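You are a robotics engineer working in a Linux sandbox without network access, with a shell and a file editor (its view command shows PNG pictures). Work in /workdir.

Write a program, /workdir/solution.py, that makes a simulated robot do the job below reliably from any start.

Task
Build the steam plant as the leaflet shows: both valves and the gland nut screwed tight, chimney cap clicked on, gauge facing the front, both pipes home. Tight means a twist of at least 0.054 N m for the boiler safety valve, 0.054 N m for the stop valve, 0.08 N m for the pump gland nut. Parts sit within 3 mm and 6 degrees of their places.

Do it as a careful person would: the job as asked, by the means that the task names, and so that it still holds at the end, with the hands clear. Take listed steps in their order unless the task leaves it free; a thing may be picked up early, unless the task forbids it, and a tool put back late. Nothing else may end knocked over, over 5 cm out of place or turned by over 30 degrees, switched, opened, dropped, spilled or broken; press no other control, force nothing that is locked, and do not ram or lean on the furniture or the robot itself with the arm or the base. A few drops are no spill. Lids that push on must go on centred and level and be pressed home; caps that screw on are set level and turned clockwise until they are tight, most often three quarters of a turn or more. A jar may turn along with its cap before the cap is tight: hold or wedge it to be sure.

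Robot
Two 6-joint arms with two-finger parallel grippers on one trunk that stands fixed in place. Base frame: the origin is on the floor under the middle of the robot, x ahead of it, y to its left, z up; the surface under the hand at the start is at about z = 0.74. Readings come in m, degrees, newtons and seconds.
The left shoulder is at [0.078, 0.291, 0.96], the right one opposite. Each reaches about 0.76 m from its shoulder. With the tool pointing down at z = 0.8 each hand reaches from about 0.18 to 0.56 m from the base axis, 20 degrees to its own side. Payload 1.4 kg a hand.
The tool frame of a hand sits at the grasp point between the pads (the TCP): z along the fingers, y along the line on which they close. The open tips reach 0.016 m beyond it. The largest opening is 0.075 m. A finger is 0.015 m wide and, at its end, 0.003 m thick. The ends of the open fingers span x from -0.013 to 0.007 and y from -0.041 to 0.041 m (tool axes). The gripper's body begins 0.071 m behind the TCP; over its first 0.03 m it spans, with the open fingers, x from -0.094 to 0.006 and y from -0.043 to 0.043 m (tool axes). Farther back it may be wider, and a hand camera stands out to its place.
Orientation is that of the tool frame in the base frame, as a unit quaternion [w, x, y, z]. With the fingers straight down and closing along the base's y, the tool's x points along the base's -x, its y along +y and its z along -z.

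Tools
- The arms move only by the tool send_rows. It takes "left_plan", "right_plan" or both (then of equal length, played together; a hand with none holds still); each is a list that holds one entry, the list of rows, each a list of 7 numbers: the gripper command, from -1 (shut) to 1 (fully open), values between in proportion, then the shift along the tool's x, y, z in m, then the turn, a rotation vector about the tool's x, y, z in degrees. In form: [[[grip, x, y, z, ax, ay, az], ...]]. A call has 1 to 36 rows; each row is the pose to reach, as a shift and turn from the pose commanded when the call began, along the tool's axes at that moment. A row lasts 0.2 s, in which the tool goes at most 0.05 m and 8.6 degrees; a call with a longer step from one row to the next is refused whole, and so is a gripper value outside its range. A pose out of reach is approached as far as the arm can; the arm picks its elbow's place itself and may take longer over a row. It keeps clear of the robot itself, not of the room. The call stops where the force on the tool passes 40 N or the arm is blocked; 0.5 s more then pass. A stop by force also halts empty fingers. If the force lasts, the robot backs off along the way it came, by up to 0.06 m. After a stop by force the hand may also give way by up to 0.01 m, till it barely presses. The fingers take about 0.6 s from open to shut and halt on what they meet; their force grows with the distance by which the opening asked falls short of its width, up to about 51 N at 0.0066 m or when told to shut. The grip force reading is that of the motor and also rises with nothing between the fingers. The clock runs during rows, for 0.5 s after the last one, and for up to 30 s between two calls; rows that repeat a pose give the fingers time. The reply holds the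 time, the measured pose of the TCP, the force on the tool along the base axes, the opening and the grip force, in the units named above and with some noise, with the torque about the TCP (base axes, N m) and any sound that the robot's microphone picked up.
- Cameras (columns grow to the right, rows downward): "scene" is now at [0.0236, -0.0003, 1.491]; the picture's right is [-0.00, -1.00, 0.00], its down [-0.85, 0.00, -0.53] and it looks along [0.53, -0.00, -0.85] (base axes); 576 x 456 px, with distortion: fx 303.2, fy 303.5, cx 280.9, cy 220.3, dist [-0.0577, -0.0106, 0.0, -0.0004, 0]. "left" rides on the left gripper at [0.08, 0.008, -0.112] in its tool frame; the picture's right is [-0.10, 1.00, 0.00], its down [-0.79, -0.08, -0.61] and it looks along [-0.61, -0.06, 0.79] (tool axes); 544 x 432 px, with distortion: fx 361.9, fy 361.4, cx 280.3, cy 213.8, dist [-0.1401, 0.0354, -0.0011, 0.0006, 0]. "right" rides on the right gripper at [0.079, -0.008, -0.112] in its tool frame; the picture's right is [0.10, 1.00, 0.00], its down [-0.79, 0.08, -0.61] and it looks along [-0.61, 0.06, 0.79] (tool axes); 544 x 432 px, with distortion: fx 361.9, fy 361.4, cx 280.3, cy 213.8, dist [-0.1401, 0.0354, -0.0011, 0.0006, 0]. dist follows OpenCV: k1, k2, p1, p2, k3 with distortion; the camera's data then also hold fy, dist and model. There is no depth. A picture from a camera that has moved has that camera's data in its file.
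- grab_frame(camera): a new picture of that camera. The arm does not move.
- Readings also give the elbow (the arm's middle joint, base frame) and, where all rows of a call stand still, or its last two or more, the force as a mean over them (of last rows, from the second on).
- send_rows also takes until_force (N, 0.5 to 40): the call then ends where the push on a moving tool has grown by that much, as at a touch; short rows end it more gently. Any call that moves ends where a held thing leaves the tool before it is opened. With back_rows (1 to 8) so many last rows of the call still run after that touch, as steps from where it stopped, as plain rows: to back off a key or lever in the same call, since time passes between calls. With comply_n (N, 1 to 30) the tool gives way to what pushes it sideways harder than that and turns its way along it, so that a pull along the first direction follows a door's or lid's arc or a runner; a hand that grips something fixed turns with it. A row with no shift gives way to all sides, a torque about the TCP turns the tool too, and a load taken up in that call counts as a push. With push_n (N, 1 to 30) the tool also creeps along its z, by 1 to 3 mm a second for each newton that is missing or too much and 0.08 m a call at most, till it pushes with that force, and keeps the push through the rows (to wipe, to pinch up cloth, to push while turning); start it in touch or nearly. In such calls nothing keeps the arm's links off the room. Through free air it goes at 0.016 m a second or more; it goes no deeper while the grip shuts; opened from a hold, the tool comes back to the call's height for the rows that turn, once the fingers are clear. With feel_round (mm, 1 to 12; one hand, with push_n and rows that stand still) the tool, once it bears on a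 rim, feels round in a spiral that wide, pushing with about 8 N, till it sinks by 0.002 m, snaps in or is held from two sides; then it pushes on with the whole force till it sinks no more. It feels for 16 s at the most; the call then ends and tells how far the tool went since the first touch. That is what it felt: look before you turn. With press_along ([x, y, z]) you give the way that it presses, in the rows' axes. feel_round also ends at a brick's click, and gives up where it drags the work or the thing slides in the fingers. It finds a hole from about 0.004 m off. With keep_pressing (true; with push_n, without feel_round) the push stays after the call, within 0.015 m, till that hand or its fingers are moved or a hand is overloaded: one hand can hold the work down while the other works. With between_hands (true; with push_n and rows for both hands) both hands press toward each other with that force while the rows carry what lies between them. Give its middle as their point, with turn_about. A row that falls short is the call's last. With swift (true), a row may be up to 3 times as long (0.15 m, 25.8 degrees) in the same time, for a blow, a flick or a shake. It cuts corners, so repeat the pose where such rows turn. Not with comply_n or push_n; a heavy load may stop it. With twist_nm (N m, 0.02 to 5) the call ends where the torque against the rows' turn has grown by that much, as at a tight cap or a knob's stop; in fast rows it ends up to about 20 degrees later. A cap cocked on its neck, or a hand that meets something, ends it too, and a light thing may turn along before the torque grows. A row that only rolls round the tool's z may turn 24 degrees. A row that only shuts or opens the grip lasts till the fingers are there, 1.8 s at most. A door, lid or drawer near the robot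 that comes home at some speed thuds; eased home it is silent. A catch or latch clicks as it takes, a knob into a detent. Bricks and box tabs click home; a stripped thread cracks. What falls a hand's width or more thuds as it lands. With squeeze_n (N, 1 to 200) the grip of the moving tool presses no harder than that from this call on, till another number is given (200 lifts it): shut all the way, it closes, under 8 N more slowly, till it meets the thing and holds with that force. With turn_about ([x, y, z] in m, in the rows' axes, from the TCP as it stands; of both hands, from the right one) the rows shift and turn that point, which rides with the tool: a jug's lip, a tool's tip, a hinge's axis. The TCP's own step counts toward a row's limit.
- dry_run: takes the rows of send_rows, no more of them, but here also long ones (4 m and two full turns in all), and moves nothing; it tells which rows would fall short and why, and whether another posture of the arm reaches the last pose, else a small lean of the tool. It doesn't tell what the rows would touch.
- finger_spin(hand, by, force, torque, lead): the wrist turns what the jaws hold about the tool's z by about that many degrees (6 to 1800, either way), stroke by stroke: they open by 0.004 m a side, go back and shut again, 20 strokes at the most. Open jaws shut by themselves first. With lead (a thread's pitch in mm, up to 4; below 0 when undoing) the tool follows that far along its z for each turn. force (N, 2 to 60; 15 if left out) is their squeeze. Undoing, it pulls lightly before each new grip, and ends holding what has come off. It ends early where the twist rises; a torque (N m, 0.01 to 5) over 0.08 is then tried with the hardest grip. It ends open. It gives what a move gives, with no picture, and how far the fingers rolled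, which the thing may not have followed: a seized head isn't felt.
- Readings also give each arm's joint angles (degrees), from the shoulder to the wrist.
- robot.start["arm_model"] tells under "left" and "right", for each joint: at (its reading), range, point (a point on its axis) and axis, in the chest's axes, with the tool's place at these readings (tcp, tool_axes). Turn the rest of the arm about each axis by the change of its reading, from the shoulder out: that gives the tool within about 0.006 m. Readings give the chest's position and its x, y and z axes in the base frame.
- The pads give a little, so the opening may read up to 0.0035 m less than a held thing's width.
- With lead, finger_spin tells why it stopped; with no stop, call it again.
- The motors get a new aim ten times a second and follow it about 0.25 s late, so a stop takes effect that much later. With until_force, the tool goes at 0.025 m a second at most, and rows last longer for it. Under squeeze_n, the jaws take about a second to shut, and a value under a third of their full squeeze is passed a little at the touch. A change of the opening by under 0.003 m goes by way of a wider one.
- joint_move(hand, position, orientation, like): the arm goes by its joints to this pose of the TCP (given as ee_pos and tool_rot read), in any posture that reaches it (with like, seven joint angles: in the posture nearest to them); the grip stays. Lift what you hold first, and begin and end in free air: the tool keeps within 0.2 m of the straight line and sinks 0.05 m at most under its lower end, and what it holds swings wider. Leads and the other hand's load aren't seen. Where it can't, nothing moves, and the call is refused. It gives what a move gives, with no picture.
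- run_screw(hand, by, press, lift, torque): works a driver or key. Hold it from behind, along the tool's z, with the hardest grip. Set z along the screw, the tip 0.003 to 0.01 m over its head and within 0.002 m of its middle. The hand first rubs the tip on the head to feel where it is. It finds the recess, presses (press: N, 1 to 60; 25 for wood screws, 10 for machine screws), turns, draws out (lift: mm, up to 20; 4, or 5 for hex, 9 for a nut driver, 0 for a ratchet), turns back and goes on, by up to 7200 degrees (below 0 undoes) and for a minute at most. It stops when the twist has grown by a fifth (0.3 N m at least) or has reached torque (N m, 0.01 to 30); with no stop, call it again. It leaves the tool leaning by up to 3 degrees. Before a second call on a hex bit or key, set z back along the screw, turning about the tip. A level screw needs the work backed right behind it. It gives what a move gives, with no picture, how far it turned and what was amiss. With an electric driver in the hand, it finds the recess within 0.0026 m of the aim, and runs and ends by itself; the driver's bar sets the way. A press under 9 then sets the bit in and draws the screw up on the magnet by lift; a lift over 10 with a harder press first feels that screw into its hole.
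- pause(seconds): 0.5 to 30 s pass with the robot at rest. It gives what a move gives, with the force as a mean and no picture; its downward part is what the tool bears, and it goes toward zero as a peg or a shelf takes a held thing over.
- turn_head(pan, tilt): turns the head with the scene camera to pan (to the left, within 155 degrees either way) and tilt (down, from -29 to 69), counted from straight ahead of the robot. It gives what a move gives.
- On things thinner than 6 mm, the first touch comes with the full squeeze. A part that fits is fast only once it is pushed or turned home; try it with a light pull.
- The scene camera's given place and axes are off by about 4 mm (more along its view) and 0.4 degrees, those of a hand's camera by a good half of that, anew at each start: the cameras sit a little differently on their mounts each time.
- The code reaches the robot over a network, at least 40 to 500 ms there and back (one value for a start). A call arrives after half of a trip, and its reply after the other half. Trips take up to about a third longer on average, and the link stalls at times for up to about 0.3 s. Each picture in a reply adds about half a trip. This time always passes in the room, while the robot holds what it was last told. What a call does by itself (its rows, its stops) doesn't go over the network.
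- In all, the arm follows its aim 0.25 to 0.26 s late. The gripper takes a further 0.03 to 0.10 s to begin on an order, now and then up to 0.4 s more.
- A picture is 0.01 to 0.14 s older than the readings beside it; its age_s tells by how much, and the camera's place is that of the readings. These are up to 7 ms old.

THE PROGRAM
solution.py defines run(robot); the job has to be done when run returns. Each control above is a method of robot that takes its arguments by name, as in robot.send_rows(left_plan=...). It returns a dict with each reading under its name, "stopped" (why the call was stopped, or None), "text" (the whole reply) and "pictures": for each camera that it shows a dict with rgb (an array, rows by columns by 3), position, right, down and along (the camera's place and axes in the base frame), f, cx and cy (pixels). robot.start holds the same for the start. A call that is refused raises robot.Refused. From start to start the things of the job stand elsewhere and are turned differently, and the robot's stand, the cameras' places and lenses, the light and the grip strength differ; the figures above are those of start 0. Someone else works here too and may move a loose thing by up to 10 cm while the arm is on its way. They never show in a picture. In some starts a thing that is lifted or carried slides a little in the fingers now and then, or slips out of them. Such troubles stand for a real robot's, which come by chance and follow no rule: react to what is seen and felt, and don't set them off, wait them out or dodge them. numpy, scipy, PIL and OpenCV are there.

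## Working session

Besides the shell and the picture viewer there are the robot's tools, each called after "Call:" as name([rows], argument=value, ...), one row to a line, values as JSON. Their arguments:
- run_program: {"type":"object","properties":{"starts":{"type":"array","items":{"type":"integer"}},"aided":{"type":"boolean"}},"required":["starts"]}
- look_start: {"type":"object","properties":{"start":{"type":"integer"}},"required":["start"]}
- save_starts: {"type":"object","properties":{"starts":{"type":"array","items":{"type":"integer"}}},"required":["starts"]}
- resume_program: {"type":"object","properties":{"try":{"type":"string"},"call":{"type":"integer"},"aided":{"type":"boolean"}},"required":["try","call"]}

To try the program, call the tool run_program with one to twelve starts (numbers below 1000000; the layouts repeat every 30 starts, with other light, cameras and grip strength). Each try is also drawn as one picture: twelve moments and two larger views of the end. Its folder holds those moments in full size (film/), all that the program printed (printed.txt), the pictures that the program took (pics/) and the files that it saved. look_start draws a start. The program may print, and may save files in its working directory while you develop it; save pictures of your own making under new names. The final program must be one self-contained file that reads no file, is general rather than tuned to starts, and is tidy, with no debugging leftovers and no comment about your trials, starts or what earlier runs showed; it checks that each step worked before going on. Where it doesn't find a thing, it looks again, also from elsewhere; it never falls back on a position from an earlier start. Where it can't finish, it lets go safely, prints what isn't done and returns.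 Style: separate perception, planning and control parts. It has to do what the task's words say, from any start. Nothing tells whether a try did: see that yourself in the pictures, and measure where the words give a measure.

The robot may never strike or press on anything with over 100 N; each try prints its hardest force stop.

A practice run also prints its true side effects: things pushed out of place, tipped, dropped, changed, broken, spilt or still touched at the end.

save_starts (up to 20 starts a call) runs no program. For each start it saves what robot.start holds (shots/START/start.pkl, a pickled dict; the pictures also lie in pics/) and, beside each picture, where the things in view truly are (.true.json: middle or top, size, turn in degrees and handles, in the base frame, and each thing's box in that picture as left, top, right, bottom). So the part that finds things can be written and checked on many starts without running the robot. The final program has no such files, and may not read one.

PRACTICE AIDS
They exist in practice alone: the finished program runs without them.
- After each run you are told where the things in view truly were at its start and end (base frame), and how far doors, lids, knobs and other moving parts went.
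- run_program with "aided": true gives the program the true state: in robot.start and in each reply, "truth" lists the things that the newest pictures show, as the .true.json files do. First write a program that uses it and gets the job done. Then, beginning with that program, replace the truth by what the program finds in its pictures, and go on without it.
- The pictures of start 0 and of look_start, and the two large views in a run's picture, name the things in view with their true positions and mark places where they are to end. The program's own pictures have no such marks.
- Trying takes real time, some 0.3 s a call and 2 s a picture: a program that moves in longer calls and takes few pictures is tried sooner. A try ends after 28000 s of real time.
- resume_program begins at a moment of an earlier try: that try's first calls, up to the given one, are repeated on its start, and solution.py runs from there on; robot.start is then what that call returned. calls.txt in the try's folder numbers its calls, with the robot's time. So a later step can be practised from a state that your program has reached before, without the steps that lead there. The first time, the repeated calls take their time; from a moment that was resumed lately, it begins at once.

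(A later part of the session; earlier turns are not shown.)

```bash
cd /workdir; cat src/00_geometry.py src/10_shape.py src/12_parts.py
```

```text
"""Builds the model steam plant with two arms.

Perception fits solid models of the parts to the edges in the pictures.
Planning searches grasps, regrasps and clear paths with a model of the arms.
Control servos a held part onto its seat, watched by both hand cameras.
"""
import itertools
from dataclasses import dataclass, field

import cv2
import numpy as np
from scipy.spatial import ConvexHull, cKDTree
from scipy.spatial.transform import Rotation

cv2.setNumThreads(1)

# =============================================================================
# Geometry
# =============================================================================

MM = 1e-3
DEG = np.pi / 180
X_AXIS, Y_AXIS, UP = np.eye(3)


def unit(v):
    v = np.asarray(v, float)
    return v / np.maximum(np.linalg.norm(v, axis=-1, keepdims=True), 1e-12)


def cross(a, b):
    a, b = np.asarray(a), np.asarray(b)
    return np.stack([a[..., 1] * b[..., 2] - a[..., 2] * b[..., 1],
                     a[..., 2] * b[..., 0] - a[..., 0] * b[..., 2],
                     a[..., 0] * b[..., 1] - a[..., 1] * b[..., 0]], -1)


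def dot(a, b):
    return np.einsum("...i,...i->...", a, b)


def rotation(vector):
    return cv2.Rodrigues(np.asarray(vector, float))[0]


def rotation_vector(matrix):
    return Rotation.from_matrix(matrix).as_rotvec()


def pose(rot=None, at=(0, 0, 0)):
    out = np.eye(4)
    if rot is not None:
        out[:3, :3] = rot
    out[:3, 3] = at
    return out


def shift(x=0.0, y=0.0, z=0.0):
    return pose(at=(x, y, z))


def turn(axis, angle, about=(0, 0, 0)):
    rot = rotation(np.asarray(axis, float) * angle)
    return pose(rot, about - rot @ np.asarray(about, float))


def inverse(frame):
    rot = frame[:3, :3].T
    return pose(rot, -rot @ frame[:3, 3])


def carry(frame, points):
    return np.asarray(points) @ frame[:3, :3].T + frame[:3, 3]


def twist_to_pose(twist):
    return pose(rotation(twist[3:]), twist[:3])


def twist_between(a, b):
    """The shift and turn that lead from pose a to pose b, in a's axes."""
    step = inverse(a) @ b
    return np.r_[step[:3, 3], rotation_vector(step[:3, :3])]


def blend(a, b, share):
    return a @ twist_to_pose(twist_between(a, b) * share)


def angle_between(a, b):
    return np.arccos(np.clip(dot(unit(a), unit(b)), -1, 1))


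def align(a, b):
    """The least rotation that takes direction a to direction b."""
    axis = cross(a, b)
    if np.linalg.norm(axis) < 1e-9:
        axis = basis(a)[:, 0]
    return rotation(unit(axis) * angle_between(a, b))


def basis(z):
    z = unit(z)
    x = X_AXIS if abs(z[0]) < 0.9 else Y_AXIS
    x = unit(x - z * (x @ z))
    return np.stack([x, cross(z, x), z], 1)


def heading(vector):
    return np.arctan2(vector[1], vector[0])


def wrap(angle):
    return (angle + np.pi) % (2 * np.pi) - np.pi


def tool_rotation(yaw, pitch, roll=0.0):
    """Fingers down, then leant by pitch toward the heading yaw, then rolled."""
    return (rotation(UP * yaw) @ rotation(-Y_AXIS * pitch) @ np.diag([-1.0, 1.0, -1.0])
            @ rotation(UP * roll))


# =============================================================================
# Solid models
# =============================================================================

EDGE_STEP = 1.2 * MM
SKIN_STEP = 2.5 * MM
CREASE_WEIGHT = 0.5


def midpoints(length, step, most=60):
    count = int(np.clip(round(length / step), 1, most))
    return (np.arange(count) + 0.5) / count


class Shape:
    """A solid of turned and convex pieces, given in mm, sampled for seeing and touching."""

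    def __init__(self, edge_step=EDGE_STEP, skin_step=SKIN_STEP):
        self.edge_step, self.skin_step = edge_step, skin_step
        self.blocks = []
        self._cones, self._edges, self._limbs, self._skin = [], [], [], []

    def turned(self, material, profile, at=(0, 0, 0), axis=UP, crease=CREASE_WEIGHT):
        """A body of revolution; the (radius, height) profile runs counter-clockwise."""
        profile, origin, axes = np.array(profile, float) * MM, np.array(at) * MM, basis(axis)
        runs = np.diff(profile, axis=0)
        normals = unit(np.stack([runs[:, 1], -runs[:, 0]], 1))

        def ring(radius, step):
            angle = 2 * np.pi * midpoints(max(2 * np.pi * radius, 8 * step), step, 90)
            return np.outer(np.cos(angle), axes[:, 0]) + np.outer(np.sin(angle), axes[:, 1])

        for (r0, z0), (r1, z1), (nr, nz) in zip(profile, profile[1:], normals):
            if abs(z1 - z0) < 1e-5:
                z1 = z0 + 1e-5
            self._cones.append(np.r_[origin + axes[:, 2] * z0, axes[:, 2], z1 - z0, r0, r1])
            length = np.hypot(r1 - r0, z1 - z0)
            for share in midpoints(length, self.skin_step):
                r, z = r0 + (r1 - r0) * share, z0 + (z1 - z0) * share
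                out = ring(r, self.skin_step)
                self._add_skin(origin + out * r + axes[:, 2] * z, out * nr + axes[:, 2] * nz,
                               material)
            if nr > 0.3:
                for share in midpoints(length, self.edge_step):
                    r, z = r0 + (r1 - r0) * share, z0 + (z1 - z0) * share
                    self._limbs.append(np.r_[origin + axes[:, 2] * z, axes[:, 2], r, nr, nz])
        for i, (r, z) in enumerate(profile):
            if r > 0:
                before, after = normals[max(i - 1, 0)], normals[min(i, len(normals) - 1)]
                sharp = before @ after < 0.65 or i in (0, len(profile) - 1)
                out = ring(r, self.edge_step)
                self._add_edge(origin + out * r + axes[:, 2] * z, cross(axes[:, 2], out),
                               out * before[0] + axes[:, 2] * before[1],
                               out * after[0] + axes[:, 2] * after[1], crease * sharp)
        return self

    def rod(self, material, radius, low, high, **place):
        return self.turned(material, [(0, low), (radius, low), (radius, high), (0, high)], **place)

    def tube(self, material, radius, bore, low, high, floor=None, **place):
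        """A rod bored from the top, down to its floor or right through."""
        wall = [(radius, low), (radius, high), (bore, high)]
        if floor is None:
            return self.turned(material, [(bore, low)] + wall + [(bore, low)], **place)
        return self.turned(material, [(0, low)] + wall + [(bore, floor), (0, floor)], **place)

    def bent(self, material, radius, path):
        for a, b in zip(path, path[1:]):
            run = np.subtract(b, a)
            self.turned(material, [(radius, 0), (radius, np.linalg.norm(run))], at=a,
                        axis=unit(run), crease=0)
        return self

    def convex(self, material, corners, crease=CREASE_WEIGHT):
        corners = np.array(corners, float) * MM
        hull = ConvexHull(corners)
        self.blocks.append((np.unique(hull.equations.round(6), axis=0), corners))
        for i, (face, others) in enumerate(zip(hull.simplices, hull.neighbors)):
            normal = hull.equations[i, :3]
            a, b, c = corners[face]
            u, v = np.meshgrid(midpoints(np.linalg.norm(b - a), self.skin_step, 120),
                               midpoints(np.linalg.norm(c - a), self.skin_step, 120))
            keep = u + v <= 1
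            inside = a + np.outer(u[keep], b - a) + np.outer(v[keep], c - a)
            self._add_skin(np.vstack([inside, a, b, c]), normal, material)
            for k, j in enumerate(others):
                other = hull.equations[j, :3]
                if j > i and normal @ other < 0.9999:
                    p, q = corners[np.sort(np.delete(face, k))]
                    share = midpoints(np.linalg.norm(q - p), self.edge_step, 120)
                    self._add_edge(p + np.outer(share, q - p), unit(q - p), normal, other,
                                   crease * (normal @ other < 0.3))
        return self

    def box(self, material, x, y, z, **look):
        return self.convex(material, list(itertools.product(x, y, z)), **look)

    def mark(self, radius, at, axis=UP, weight=CREASE_WEIGHT):
        """A circle drawn on the surface, such as the rim of a small hole."""
        axes = basis(axis)
        angle = 2 * np.pi * midpoints(2 * np.pi * radius * MM, self.edge_step * 0.8)
        out = np.outer(np.cos(angle), axes[:, 0]) + np.outer(np.sin(angle), axes[:, 1])
        self._add_edge((at + out * radius) * MM, cross(axes[:, 2], out), axes[:, 2], axes[:, 2],
                       weight)
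        return self

    def _add_edge(self, points, tangent, before, after, crease):
        columns = [np.broadcast_to(v, points.shape) for v in (points, tangent, before, after)]
        self._edges.append(np.c_[np.hstack(columns), np.full(len(points), crease)])

    def _add_skin(self, points, normal, material):
        self._skin.append(np.c_[points, np.broadcast_to(normal, points.shape),
                                np.full(len(points), material)])

    def done(self):
        self.cones = np.array(self._cones).reshape(-1, 9)
        self.limbs = np.array(self._limbs).reshape(-1, 9)
        self.edges = np.vstack(self._edges)
        skin = np.vstack(self._skin)
        self.skin, self.skin_normal, self.material = skin[:, :3], skin[:, 3:6], skin[:, 6].astype(int)
        every = np.vstack([self.skin, self.edges[:, :3]])
        self.hull = every[ConvexHull(every).vertices]
        self.low, self.high = every.min(0), every.max(0)
        self.middle = (self.low + self.high) / 2
        self.radius = np.linalg.norm(every - self.middle, axis=1).max()
        return self

    def outline(self, eye):
        """Edges that face an eye: points, tangents, outward normals, weights, silhouette flags."""
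        points, tangent = self.edges[:, :3], self.edges[:, 3:6]
        before, after = self.edges[:, 6:9], self.edges[:, 9:12]
        sight = eye - points
        front_a, front_b = dot(before, sight) > 0, dot(after, sight) > 0
        rim = front_a ^ front_b
        weight = np.where(rim, 1.0, self.edges[:, 12] * front_a)
        groups = [(points, tangent, unit(before + after), weight, rim)]
        if len(self.limbs):
            centre, axis = self.limbs[:, :3], self.limbs[:, 3:6]
            radius, nr, nz = self.limbs[:, 6:].T
            height = dot(eye - centre, axis)
            flat = eye - centre - axis * height[:, None]
            cosine = (nr * radius - nz * height) / (nr * np.linalg.norm(flat, axis=1) + 1e-9)
            sine = np.sqrt(np.maximum(1 - cosine ** 2, 0))
            flat = unit(flat)
            for side in (1, -1):
                out = flat * cosine[:, None] + cross(axis, flat) * (side * sine)[:, None]
                groups.append((centre + out * radius[:, None],
                               axis * nr[:, None] - out * nz[:, None],
                               out * nr[:, None] + axis * nz[:, None],
                               1.0 * (sine > 0.05), np.ones(len(sine), bool)))
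        return [np.concatenate(column) for column in zip(*groups)]

    def hides(self, points, eye):
        """Which of the points the solid hides from an eye (all in its own frame)."""
        hidden = np.zeros(len(points), bool)
        ray = points - eye
        reach = np.clip(ray @ (self.middle - eye) / dot(ray, ray), 0, 1)
        near = np.linalg.norm(eye + ray * reach[:, None] - self.middle, axis=1) < self.radius
        if not near.any():
            return hidden
        ray = ray[near]
        hit = np.zeros(len(ray), bool)
        for planes, _ in self.blocks:
            rate = ray @ planes[:, :3].T
            when = -(planes[:, :3] @ eye + planes[:, 3]) / np.where(abs(rate) < 1e-12, 1e-12, rate)
            enter = np.where(rate < 0, when, 0).max(1)
            hit |= enter < np.where(rate >= 0, when, 1).min(1).clip(max=1)
        if len(self.cones):
            offset, axis = eye - self.cones[:, :3], self.cones[:, 3:6]
            length, r0, r1 = self.cones[:, 6:].T
            slope, z0, rise = (r1 - r0) / length, dot(offset, axis), ray @ axis.T
            r = r0 + slope * z0
            a = dot(ray, ray)[:, None] - rise ** 2 * (1 + slope ** 2)
            b = ray @ offset.T - rise * (z0 + r * slope)
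            square = b * b - a * (dot(offset, offset) - z0 ** 2 - r ** 2)
            root = np.sqrt(np.maximum(square, 0))
            for sign in (1, -1):
                when = (sign * root - b) / np.where(abs(a) < 1e-15, 1e-15, a)
                share = (z0 + rise * when) / length
                hit |= ((square > 0) & (when > 0) & (when < 1) & (share >= 0) & (share <= 1)).any(1)
        hidden[near] = hit
        return hidden


# Each part's frame: z up from its lowest face, x to the plant's right, y to its back.

(BRASS, COPPER, BRONZE, LAGGING, BLACK, STEEL, MESH, WHITE, RED, ENAMEL, WOOD, MAT,
 TABLE) = range(13)


def add_lugs(shape, material, hole, reach, low, high, half_width, bore):
    for side in (1, -1):
        shape.box(material, (-half_width, half_width), (side * (reach - 17), side * reach),
                  (low, high))
        if bore:
            shape.mark(bore, (0, side * hole, high), weight=1.0)


def add_pin(shape, x, y, z, radius, height, taper):
    shape.turned(STEEL, [(radius, 0), (radius, height - taper), (radius / 2, height), (0, height)],
                 at=(x, y, z), crease=0)


def board_shape(half_x=360.1, half_y=149.7, top=9):
    return Shape(6 * MM, 15 * MM).box(MAT, (-half_x, half_x), (-half_y, half_y), (0, top)).done()


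def bedplate_shape(half_x=137.6, half_y=51.3, top=7.2, boiler_x=-95.2, pump_x=11.1, tank_x=98.3,
                   boiler_pin=36.1, pump_pin=19, tank_pin=32.1, pin=2.3, pin_height=7.7, taper=2.8,
                   label_left=-70.1, label_right=0.1, label_front=-47.3, label_back=-40.2):
    shape = Shape(3 * MM, 5 * MM).box(ENAMEL, (-half_x, half_x), (-half_y, half_y), (0, top))
    shape.edge_step = 1.5 * MM
    shape.box(BRASS, (label_left, label_right), (label_front, label_back), (top, top + 0.2))
    shape.edge_step, shape.skin_step = 0.8 * MM, SKIN_STEP
    add_pin(shape, boiler_x, 0, top, pin, pin_height, taper)
    for x, y in (boiler_x, boiler_pin), (pump_x, pump_pin), (tank_x, tank_pin):
        add_pin(shape, x, y, top, pin, pin_height, taper)
        add_pin(shape, x, -y, top, pin, pin_height, taper)
    return shape.done()


def leaflet_shape(half_width=210, back=130, top=274):
    side = [(0, 0), (back, top), (back, 0)]
    corners = [(x, y, z) for x in (-half_width, half_width) for y, z in side]
    return Shape(6 * MM, 3.5 * MM).convex(WHITE, corners, crease=0).done()


def holder_shape(radius=9.1, bore=4.1, top=11.3):
    return Shape().tube(WOOD, radius, bore, 0, top, floor=3).done()


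def cup_shape(radius=11.9, bore=6.1, top=25.7):
    return holder_shape(radius, bore, top)


def burner_shape(radius=16.9, face=14.8, top=17.2):
    shape = Shape().turned(BRASS, [(0, 0), (radius, 0), (radius, top), (face, top)])
    return shape.turned(WHITE, [(face, top), (0, top)], crease=0).done()


def firebox_shape(radius=28.2, bore=24.9, top=44.8, hole=36, reach=42.6, lug=4.8, half_width=6.8,
                  pin=2.4, pin_height=7.2):
    shape = Shape().tube(BLACK, radius, bore, 0, top, crease=0.3)
    add_lugs(shape, BLACK, hole, reach, 0, lug, half_width, 0)
    add_lugs(shape, BLACK, hole, reach, top - lug, top, half_width, 0)
    for side in (1, -1):
        add_pin(shape, 0, side * hole, top, pin, pin_height, 2)
    return shape.done()


def boiler_shape(radius=28.1, foot=5.3, band_a=20.5, band_b=62.6, band=4.4, rim=82, shoulder=86.8, crown=87.6,
                 hole=35.9, reach=42.7, lug=4.3, half_width=7.1, spigot=6, spigot_top=99.8,
                 bush_x=-19.4, bush=7.3, bush_top=96.4, stud_x=19.6, stud=2.9, stud_top=97.4, boss=6.9,
                 boss_top=90.8, cup=6.6, cup_bore=4.9, pipe_x=37.9, pipe_low=0.1, pipe_top=16.1,
                 gauge_y=-36.8, gauge_low=59.8, gauge_top=77.1):
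    shape = Shape().turned(COPPER, [(0, 0), (radius, 0), (radius, foot)], crease=0.3)
    heights = [foot, band_a, band_a + band, band_b, band_b + band, rim]
    for i, (low, high) in enumerate(zip(heights, heights[1:])):
        shape.turned(BRASS if i % 2 else LAGGING, [(radius, low), (radius, high)], crease=i % 2)
    shape.turned(COPPER, [(radius, rim), (radius, shoulder), (spigot, crown),
                          (spigot, spigot_top - 1.5), (spigot - 1.5, spigot_top), (0, spigot_top)])
    add_lugs(shape, COPPER, hole, reach, 0, lug, half_width, 2.6)
    shape.tube(BRONZE, bush, 4.5, shoulder, bush_top, floor=crown, at=(bush_x, 0, 0))
    shape.rod(BRONZE, boss, shoulder, boss_top, at=(stud_x, 0, 0))
    shape.rod(BRASS, stud, boss_top, stud_top, at=(stud_x, 0, 0))
    shape.tube(BRASS, cup, cup_bore, pipe_low, pipe_top, floor=pipe_low + 6, at=(pipe_x, 0, 0))
    shape.tube(BRASS, cup, cup_bore, gauge_low, gauge_top, floor=gauge_low + 6, at=(0, gauge_y, 0))
    return shape.done()


def safety_valve_shape(thread=3.5, seat=6.3, nut=7.8, nut_top=10.9, body=7.8, body_top=27.3, cap=5.4,
                       top=30.7):
    shape = Shape().turned(BRASS, [(0, 0), (thread - 0.6, 0), (thread, 0.6), (thread, seat),
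                                   (nut, seat), (nut, nut_top), (body - 1.5, nut_top + 0.1),
                                   (body, nut_top + 2), (body, body_top), (cap, body_top + 1)],
                           crease=0.3)
    return shape.turned(STEEL, [(cap, body_top + 1), (cap, top - 1), (0, top)]).done()


def stop_valve_shape(body=6.6, body_top=14.6, stem=3.5, wheel=7.8, wheel_low=20.6, top=29.9):
    shape = Shape().turned(BRASS, [(0, 0), (body, 0), (body, body_top), (stem, body_top + 0.5)])
    shape.turned(COPPER, [(stem, body_top + 0.5), (stem, wheel_low)], crease=0)
    return shape.turned(RED, [(0, wheel_low), (wheel - 1, wheel_low), (wheel, wheel_low + 1),
                              (wheel, top - 1), (wheel - 1, top), (0, top)]).done()


def add_union(shape, x, tip, seat, nut, nut_top):
    shape.turned(BRASS, [(0, 0), (tip - 1.2, 0), (tip, 2), (tip, seat), (nut, seat), (nut, nut_top),
                         (0, nut_top)], at=(x, 0, 0), crease=0.3)


def gauge_shape(tip=4, seat=10.7, nut=5.8, nut_top=18.2, stem=2.3, centre=39.4, case=14.8, bezel=15.9,
                dial=13.8, front=7, back=6.5):
    shape = Shape()
    add_union(shape, 0, tip, seat, nut, nut_top)
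    shape.turned(COPPER, [(stem, nut_top), (stem, centre - case)], crease=0)
    place = dict(at=(0, 0, centre), axis=-Y_AXIS)
    shape.turned(BRASS, [(0, -back), (case, -back), (case, front - 3), (bezel, front - 2),
                         (bezel, front), (dial, front)], **place)
    return shape.turned(WHITE, [(dial, front), (0, front)], crease=0.5, **place).done()


def chimney_shape(radius=9.1, shoulder=66.4, spigot=7.3, top=74.5):
    return Shape().turned(BLACK, [(6.4, 12), (6.4, 0), (radius, 0), (radius, shoulder),
                                  (spigot, shoulder), (spigot, top - 1.5), (spigot - 1.5, top),
                                  (0, top)], crease=0.2).done()


def cap_shape(skirt=10.5, flare=9.5, brim=13.9, brim_low=11, brim_high=11.7, crown=11.6, bore=7.7, top=15.9):
    return Shape().turned(COPPER, [(bore, 0), (skirt, 0), (skirt, flare), (brim, brim_low),
                                   (brim, brim_high), (crown, top), (bore, top), (bore, 0)]).done()


def pump_shape(half_x=26.4, half_y=11.4, base=13.3, hole=19.1, reach=25.8, lug=4.5, half_width=6.9, barrel=9.4,
               barrel_top=65.8, neck=7.8, neck_bore=5.8, top=72.4, column=6.7, column_x=20,
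               column_top=61.4, column_bore=4.7):
    shape = Shape().box(BRONZE, (-half_x, half_x), (-half_y, half_y), (0, base))
    add_lugs(shape, BRONZE, hole, reach, 0, lug, half_width, 2.6)
    shape.rod(BRONZE, barrel, base, barrel_top)
    shape.tube(BRASS, neck, neck_bore, barrel_top, top, floor=barrel_top + 1)
    for side in (1, -1):
        shape.tube(BRONZE, column, column_bore, base, column_top, floor=column_top - 10,
                   at=(side * column_x, 0, 0))
    return shape.done()


def tank_shape(radius=24.8, bore=22.6, top=57.7, hole=32.1, reach=38.7, lug=4.9, half_width=6.8, column=6.7,
               column_x=-32.9, column_low=0, column_top=61.6, column_bore=4.5, pin=3, pin_top=10):
    shape = Shape().tube(COPPER, radius, bore, 0, top, floor=3)
    add_lugs(shape, COPPER, hole, reach, 0, lug, half_width, 2.6)
    shape.rod(BRASS, pin, 3, pin_top)
    return shape.tube(BRASS, column, column_bore, column_low, column_top, floor=column_top - 10,
                      at=(column_x, 0, 0)).done()


def strainer_shape(radius=9, foot=6.1, head=33.9, shoulder=39.8, knob=3, neck=41.8, top=44.5):
    shape = Shape().turned(STEEL, [(5, 6), (5, 0), (radius, 0), (radius, foot)], crease=0.2)
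    shape.turned(MESH, [(radius, foot), (radius, head)], crease=0)
    return shape.turned(STEEL, [(radius, head), (radius, shoulder), (knob, neck), (knob, top),
                                (0, top)], crease=0.2).done()


def nut_shape(radius=11.7, bore=6.4, top=15.8):
    return Shape().tube(BRASS, radius, bore, 0, top).done()


def lid_shape(plug=21.5, seat=7.3, radius=25.2, rim=8.5, knob=6.9, neck=15.6, top=26.6):
    return Shape().turned(BRASS, [(0, 0), (plug, 0), (plug, seat), (radius, seat), (radius, rim),
                                  (knob, neck), (knob, top - 1.5), (knob - 1.5, top),
                                  (0, top)]).done()


def ram_shape(rod=4.8, neck=67, waist=6.9, knob=11.1, knob_low=70.3, knob_high=81, brow=7.6, brow_z=84.3,
              top=86.7):
    shape = Shape().turned(STEEL, [(0, 0), (rod, 0), (rod, neck)])
    return shape.turned(BLACK, [(0, neck), (waist, neck), (knob, knob_low), (knob, knob_high),
                                (brow, brow_z), (0, top)], crease=0).done()


def pipe_shape(half_span, top, tip=2.8, seat=9, nut=5.2, nut_top=17, radius=3, bend=11):
    shape = Shape()
    arc = [(half_span - bend + bend * np.cos(a), 0, top - radius - bend + bend * np.sin(a))
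           for a in np.linspace(0, np.pi / 2, 5)]
    leg = [(half_span, 0, nut_top)] + arc
    shape.bent(COPPER, radius, leg + [(-x, y, z) for x, y, z in leg[::-1]])
    for side in (1, -1):
        add_union(shape, side * half_span, tip, seat, nut, nut_top)
    return shape.done()


def wide_pipe_shape(half_span=24.1, top=59.7, bend=11.8, radius=2.9, nut=5.9, nut_top=17.3):
    return pipe_shape(half_span, top, bend=bend, radius=radius, nut=nut, nut_top=nut_top)


def narrow_pipe_shape(half_span=17, top=47.6, bend=11.8, radius=2.9, nut=5.8, nut_top=17.3):
    return pipe_shape(half_span, top, bend=bend, radius=radius, nut=nut, nut_top=nut_top)
```

```bash
cd /workdir; cat src/14_hand_shape.py src/16_kinds.py src/26_scene.py
```

```text
# The gripper in its tool frame; a finger's y counts outward from its pad.

def finger_shape(side, tip=16.2, tip_back=-7, tip_front=5.3, tip_inner=0.7, tip_thick=3.6, waist=-13.3,
                 waist_back=-29.3, waist_inner=0.9, waist_thick=7.2, heel=-54.5, heel_back=-61.3,
                 heel_inner=2.3, heel_thick=24.2, front=7.2, root=-66):
    def section(z, x, y):
        return [(a, side * b, z) for a in x for b in y]

    joint = section(waist, (waist_back, front), (waist_inner, waist_thick))
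    shape = Shape(1.2 * MM, 4 * MM)
    shape.convex(BLACK, joint + section(tip, (tip_back, tip_front), (tip_inner, tip_thick)), crease=0)
    shape.convex(BLACK, joint + [corner for z in (heel, root) for corner in section(
        z, (heel_back, front), (heel_inner, heel_thick))], crease=0).done()
    height = shape.edges[:, 2] / MM
    shape.edges = shape.edges[(abs(height - waist) > 0.01) & (height > heel + 10)]
    return shape


def slider_shape(side):
    across = (-88, 7) if side > 0 else (-94, 1)
    return Shape(5 * MM, 6 * MM).box(BLACK, across, (-37 * side, 24 * side), (-73, -64)).done()


def palm_shape():
    shape = Shape(5 * MM, 6 * MM).box(BLACK, (-94, 7), (-43, 43), (-101, -71))
    shape.convex(BLACK, [(-44 + 36 * np.cos(a), 36 * np.sin(a), z) for z in (-101, -200)
                         for a in np.arange(8) * np.pi / 4])
    return shape.done()


def camera_shape():
    return Shape(5 * MM, 6 * MM).box(BLACK, (-15, 15), (-15, 15), (-28, 2)).done()

# =============================================================================
# The plant: its parts, where they sit and where they may be gripped
# =============================================================================

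ROUND = 0


@dataclass
class Grip:
    """A section that the jaws may close on, across its axis (mm, degrees).

    depth is how far past the TCP its middle lies between the fingers. A spin of 0 closes
    along the part's y, one of 90 along its x; without spins, any will do."""
    at: tuple
    width: float
    depth: float
    spins: tuple = None
    axis: tuple = (0, 0, 1)
    cost: float = 0.0


@dataclass
class Kind:
    """A part: it sits on its base at seat, and is engaged over the last entry mm of its way down.

    In a narrow place the jaws let go of it shy mm above the seat, and open by only play mm."""
    name: str
    shape: Shape
    symmetry: int
    base: str
    seat: tuple
    entry: float
    grips: list
    stands: bool = True
    torque: float = 0.0
    shy: float = 0.0
    play: float = 6.0

    @property
    def seat_pose(self):
        return pose(at=np.array(self.seat) * MM)

    @property
    def twins(self):
        """The turns about its own axis that leave the part looking the same."""
        count = self.symmetry or 1
        return [turn(UP, 2 * np.pi * i / count) for i in range(count)]


ACROSS_X, ACROSS_Y = (90, 270), (0, 180)


def pipe_grips(half_span, top):
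    return [Grip((0, 0, top - 2.9), 5.8, 6, axis=(1, 0, 0)),
            Grip((0, 0, top - 20), 2 * half_span + 5.8, 6, ACROSS_X, cost=0.5)]


KINDS = {kind.name: kind for kind in [
    Kind("burner", burner_shape(), ROUND, "bedplate", (-95.2, 0, 7.2), 7.7,
         [Grip((0, 0, 12.5), 33.8, 10)]),
    Kind("firebox", firebox_shape(), 2, "bedplate", (-95.2, 0, 7.2), 7.7,
         [Grip((0, 0, 30), 56.4, 3)]),
    Kind("boiler", boiler_shape(), 1, "firebox", (0, 0, 44.8), 7.2,
         [Grip((0, 0, 68), 56.2, 2), Grip((0, 0, 46), 56.2, 2)]),
    Kind("safety valve", safety_valve_shape(), ROUND, "boiler", (-19.4, 0, 90.1), 6.3,
         [Grip((0, 0, 23), 15.6, 9)], stands=False, torque=0.054),
    Kind("stop valve", stop_valve_shape(), ROUND, "boiler", (19.6, 0, 90.8), 6.6,
         [Grip((0, 0, 25.5), 15.6, 9)], torque=0.054),
    Kind("gauge", gauge_shape(), 1, "boiler", (0, -36.8, 66.4), 10.7,
         [Grip((0, 0, 39.4), 31, 7, ACROSS_X), Grip((0, 0, 42), 13.5, 7, ACROSS_Y),
          Grip((0, 0, 39.4), 31, 10, axis=(0, 1, 0), cost=1.5), Grip((0, 0, 15), 11.6, 10, cost=2.5)],
         stands=False),
    Kind("chimney", chimney_shape(), ROUND, "boiler", (0, 0, 87.6), 12.2,
         [Grip((0, 0, 56), 18.2, 6)]),
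    Kind("cap", cap_shape(), ROUND, "chimney", (0, 0, 66.4), 8.1,
         [Grip((0, 0, 12), 27.8, 10)]),
    Kind("tank", tank_shape(), 1, "bedplate", (98.3, 0, 7.2), 7.7,
         [Grip((0, 0, 42), 49.6, 3), Grip((-7.4, 0, 42), 64.4, 3, ACROSS_X, cost=0.5)]),
    Kind("pump", pump_shape(), 2, "bedplate", (11.1, 0, 7.2), 7.7,
         [Grip((0, 0, 48), 53.4, 3, ACROSS_X), Grip((0, 0, 54), 18.8, 5, ACROSS_Y),
          Grip((20, 0, 52), 13.4, 10, cost=2.5), Grip((-20, 0, 52), 13.4, 10, cost=2.5)]),
    Kind("strainer", strainer_shape(), ROUND, "tank", (0, 0, 3), 7,
         [Grip((0, 0, 37), 18, 10), Grip((0, 0, 26), 18, 6)], shy=4, play=3),
    Kind("gland nut", nut_shape(), ROUND, "pump", (0, 0, 65.8), 6.6,
         [Grip((0, 0, 12), 23.4, 10)], torque=0.08),
    Kind("lid", lid_shape(), ROUND, "tank", (0, 0, 50.4), 7.3,
         [Grip((0, 0, 25), 13.8, 11)]),
    Kind("ram", ram_shape(), ROUND, "pump", (0, 0, 14.6), 67,
         [Grip((0, 0, 76), 22.2, 8), Grip((0, 0, 56), 9.6, 10, cost=1.0)], stands=False),
    Kind("wide pipe", wide_pipe_shape(), 2, "bedplate", (-33.1, 0, 59.4), 9,
         pipe_grips(24.1, 59.7), stands=False),
    Kind("narrow pipe", narrow_pipe_shape(), 2, "bedplate", (48.25, 0, 59.7), 9,
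         pipe_grips(17, 47.6), stands=False),
]}


def resting_poses(kind):
    """The ways the part may rest on a level floor at the origin, upright first."""
    shape = kind.shape
    centre = shape.skin.mean(0)
    hull = ConvexHull(shape.hull - centre)
    normals, heights = hull.equations[:, :3], -hull.equations[:, 3]
    around = np.arange(8) * np.pi / 4
    nudges = unit(np.c_[0.15 * np.cos(around), 0.15 * np.sin(around), np.ones(8)])
    downs = [-UP]
    for down in normals[np.argsort(heights)]:
        if kind.symmetry == ROUND:
            down = np.array([np.hypot(*down[:2]), 0, down[2]])
        if max(carry(twin, down) @ other for other in downs for twin in kind.twins) < 0.93:
            lifts = (hull.points @ basis(down) @ np.vstack([UP, nudges]).T).max(0)
            if lifts[1:].min() > lifts[0] - 0.06 * MM:
                downs.append(down)
    poses = []
    for down in downs:
        rot = align(down, -UP)
        poses.append(pose(rot, np.r_[-(rot @ shape.middle)[:2], -(shape.hull @ rot[2]).min()]))
    return poses


def turned_poses(kind, rest, step):
    """A resting pose at all headings that differ."""
    order = 1 if abs(rest[2, 2]) < 0.99 else kind.symmetry
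    headings = np.arange(0, 2 * np.pi / order - 1e-6, step) if order else [0]
    return [turn(UP, angle) @ rest for angle in headings]

# =============================================================================
# Perception: the scene
# =============================================================================

TABLE_HEIGHT = 0.74
BOARD_TOP = TABLE_HEIGHT + 9 * MM
BOARD, BEDPLATE, LEAFLET = board_shape(), bedplate_shape(), leaflet_shape()
HOLDER, CUP = holder_shape(), cup_shape()
BEDPLATE_ON_BOARD = shift(0.3 * MM, 35.5 * MM, 9 * MM)
LEAFLET_BY_BOARD = shift(y=0.23)
HOLDERS_ON_BOARD = {"gauge": [(-64.6, -99.6)], "wide pipe": [(-8.7, -99.8), (39.4, -99.8)],
                    "narrow pipe": [(93.4, -99.8), (127.5, -99.8)], "safety valve": [(-200, -30.5)],
                    "ram": [(190.5, 115.3)]}


def find_bedplate(view):
    """The pose of the red patch that is most like the bedplate in size."""
    red, green, blue = np.moveaxis(np.float32(view.image), 2, 0)
    mask = np.uint8((red > 1.9 * green) & (red > 1.6 * blue) & (red > 30))
    mask = cv2.morphologyEx(mask, cv2.MORPH_OPEN, np.ones((3, 3)))
    size, level = (BEDPLATE.high - BEDPLATE.low)[:2], BOARD_TOP + 7 * MM
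    best, least = None, 0.08
    for contour in cv2.findContours(mask, cv2.RETR_EXTERNAL, cv2.CHAIN_APPROX_NONE)[0]:
        corners = np.float32(view.on_level(contour[:, 0], level)[:, :2])
        centre, sides, angle = cv2.minAreaRect(corners)
        miss = abs(np.sort(sides)[::-1] - size).sum()
        if miss < least:
            yaw = (angle * DEG + (np.pi / 2 if sides[0] < sides[1] else 0)) % np.pi - np.pi
            best, least = pose(rotation(UP * yaw), (*centre, BOARD_TOP)), miss
    return best


class Scene:
    """The board with what is fixed to it, the leaflet, and the parts as last seen."""

    def __init__(self, bedplate_pose):
        self.board = Body("board", BOARD, bedplate_pose @ inverse(BEDPLATE_ON_BOARD))
        self.bedplate = Body("bedplate", BEDPLATE, BEDPLATE_ON_BOARD, self.board)
        self.leaflet = Body("leaflet", LEAFLET, LEAFLET_BY_BOARD, self.board)
        self.holders = [Body("holder", CUP if name == "ram" else HOLDER,
                             shift(x * MM, y * MM, 9 * MM), self.board)
                        for name, places in HOLDERS_ON_BOARD.items() for x, y in places]
        self.table = None
        self.parts, self.seated = {}, []

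    @classmethod
    def from_overview(cls, view):
        place = find_bedplate(view)
        if place is None:
            return None
        scene = cls(place)
        scene.board.loosen(information([0.02, 0.02, 1e-5], [1e-5, 1e-5, 5 * DEG]))
        pairs = [(view, scene.board), (view, scene.bedplate)]
        outlines, _ = fit(pairs, [view, scene.board])
        if outlines[pairs[1]].support() < 0.4:
            return None
        scene.find_leaflet(view)
        scene.find_table(view)
        return scene

    def find_leaflet(self, view):
        """Slides the leaflet's outline over the picture, at a few headings, and fits the best."""
        trials = []
        for yaw in np.arange(-12, 13, 3) * DEG:
            self.leaflet.local = LEAFLET_BY_BOARD @ turn(UP, yaw)
            outline = Outline(view, self.leaflet)
            score = outline.slide(50, 2)
            foot = self.leaflet.world[:3, 3]
            step = view.on_level(view.project(foot) + best_shift(score), TABLE_HEIGHT)[0] - foot
            trials.append((score.max(), inverse(self.board.world) @ shift(*step) @ self.leaflet.world))
        self.leaflet.local = max(trials, key=lambda trial: trial[0])[1]
        self.leaflet.loosen(information([0.02, 0.02, 1e-5], [1e-5, 1e-5, 3 * DEG]))
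        fit([(view, self.leaflet)], [self.leaflet], spreads=(3, 2, 1))
        view.forget()

    def find_table(self, view):
        """The outline of the wooden top around the board."""
        wood = likelihood(tones(view.image) - self.mat_tone(view), *TONES[TABLE]) > 30
        wood = cv2.morphologyEx(np.uint8(wood), cv2.MORPH_OPEN, np.ones((5, 5)))
        places = [carry(self.board.world, BOARD.hull * 1.2)]
        for contour in cv2.findContours(wood, cv2.RETR_EXTERNAL, cv2.CHAIN_APPROX_SIMPLE)[0]:
            rim = view.on_level(contour[:, 0], TABLE_HEIGHT)
            if self.inset(rim, self.board).max() > -0.05:
                places.append(rim)
        self.table = ConvexHull(np.vstack(places)[:, :2]).equations

    def mat_tone(self, view):
        """The board's colour in a picture, by which the other colours are judged."""
        spots = carry(self.board.world, BOARD.skin[BOARD.skin_normal[:, 2] > 0.9])
        spots = spots[view.sees(spots, [self.bedplate])]
        if len(spots) < 15:
            return tones(USUAL_MAT)
        return tones(np.median(view.sample(view.project(spots)[None])[0], 0))

    def ground(self, places, ramp=1e-4):
        """The height of the table, the board or the bedplate under places."""
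        height = np.full(places.shape[:-1], TABLE_HEIGHT)
        for body, thickness in (self.board, 9 * MM), (self.bedplate, 7.2 * MM):
            height += thickness * np.clip(0.5 + self.inset(places, body) / ramp, 0, 1)
        return height

    def in_holder(self, name):
        """The pose of a part that stands in the holder made for it."""
        middle = np.mean(HOLDERS_ON_BOARD[name], 0) * MM
        return self.board.world @ shift(*middle, 12 * MM)

    def base_of(self, kind):
        return self.bedplate if kind.base == "bedplate" else self.parts[kind.base]

    def seat_of(self, kind):
        return self.base_of(kind).world @ kind.seat_pose

    def attach(self, kind):
        """Notes that a part is on its seat."""
        body = self.parts[kind.name]
        body.parent, body.local = self.base_of(kind), kind.seat_pose
        self.seated.append(body)

    def holder_under(self, point):
        return next((holder for holder in self.holders
                     if np.linalg.norm((point - holder.middle)[:2]) < 7 * MM), None)

    def lift_for(self, body):
        """How far a part must rise to come free of where it rests."""
        points = carry(body.world, body.shape.hull)
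        holder = self.holder_under(points[points[:, 2].argmin()])
        return 15 * MM + (holder.shape.high[2] if holder else 0)

    def set_down(self, shape, place):
        """A pose raised or lowered till the part rests on the ground or in a holder."""
        points = carry(place, shape.skin if place[2, 2] < 0.999 else shape.hull)
        lowest = points[points[:, 2].argmin()]
        if self.holder_under(lowest):
            return shift(z=BOARD_TOP + 3 * MM - lowest[2]) @ place
        return shift(z=(self.ground(points) - points[:, 2]).max()) @ place

    @staticmethod
    def inset(places, body):
        """How far inside a plate's rim the places lie."""
        local = (places[..., :2] - body.world[:2, 3]) @ body.world[:2, :2]
        return (body.shape.high[:2] - abs(local)).min(-1)

    @property
    def fixtures(self):
        return [self.board, self.bedplate] + self.holders

    def bodies(self, without=()):
        return [body for body in self.fixtures + list(self.parts.values()) if body not in without]

    def landmarks(self, view):
        return [(view, body) for body in self.fixtures + self.seated if view.may_show(body)]

    def register(self, view):
        """Finds the camera's true pose from the landmarks. Returns whether they bear it out."""
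        pairs, others = self.landmarks(view), self.bodies()
        before = np.linalg.inv(view.info)
        doubt = view.focal[0] * np.sqrt(np.diag(before)[[3, 4]].max() + np.diag(before)[:2].max() / 0.1)
        if doubt > 3:
            self.aim_roughly(view, pairs, int(min(4 * doubt, MAP_MARGIN)))
        spreads = (6, 4, 2, 1, 0.7) if doubt > 3 else (2.5, 1, 0.7)
        outlines, (after,) = fit(pairs, [view], others, spreads)
        counts = np.array([len(outline) for outline in outlines.values()])
        correction = twist_between(view.prior, view.local)
        good = (counts.sum() > 60 and correction @ view.info @ correction < 45
                and np.average([o.support() for o in outlines.values()], weights=counts) > 0.4)
        if good:
            view.learn(before, correction, after)
            view.loosen(np.linalg.inv(after))
        else:
            view.local = view.prior.copy()
        return good

    def aim_roughly(self, view, pairs, reach):
        """Turns the camera by the shift of the picture that best lays the edges onto it."""
        outlines = [Outline(*pair, self.bodies(), spacing=3) for pair in pairs]
        scores = [outline.slide(reach, 3) for outline in outlines if len(outline)]
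        if scores:
            right, down = best_shift(sum(scores)) / view.focal
            view.local = view.local @ pose(rotation([down, -right, 0]))
        view.forget()
```

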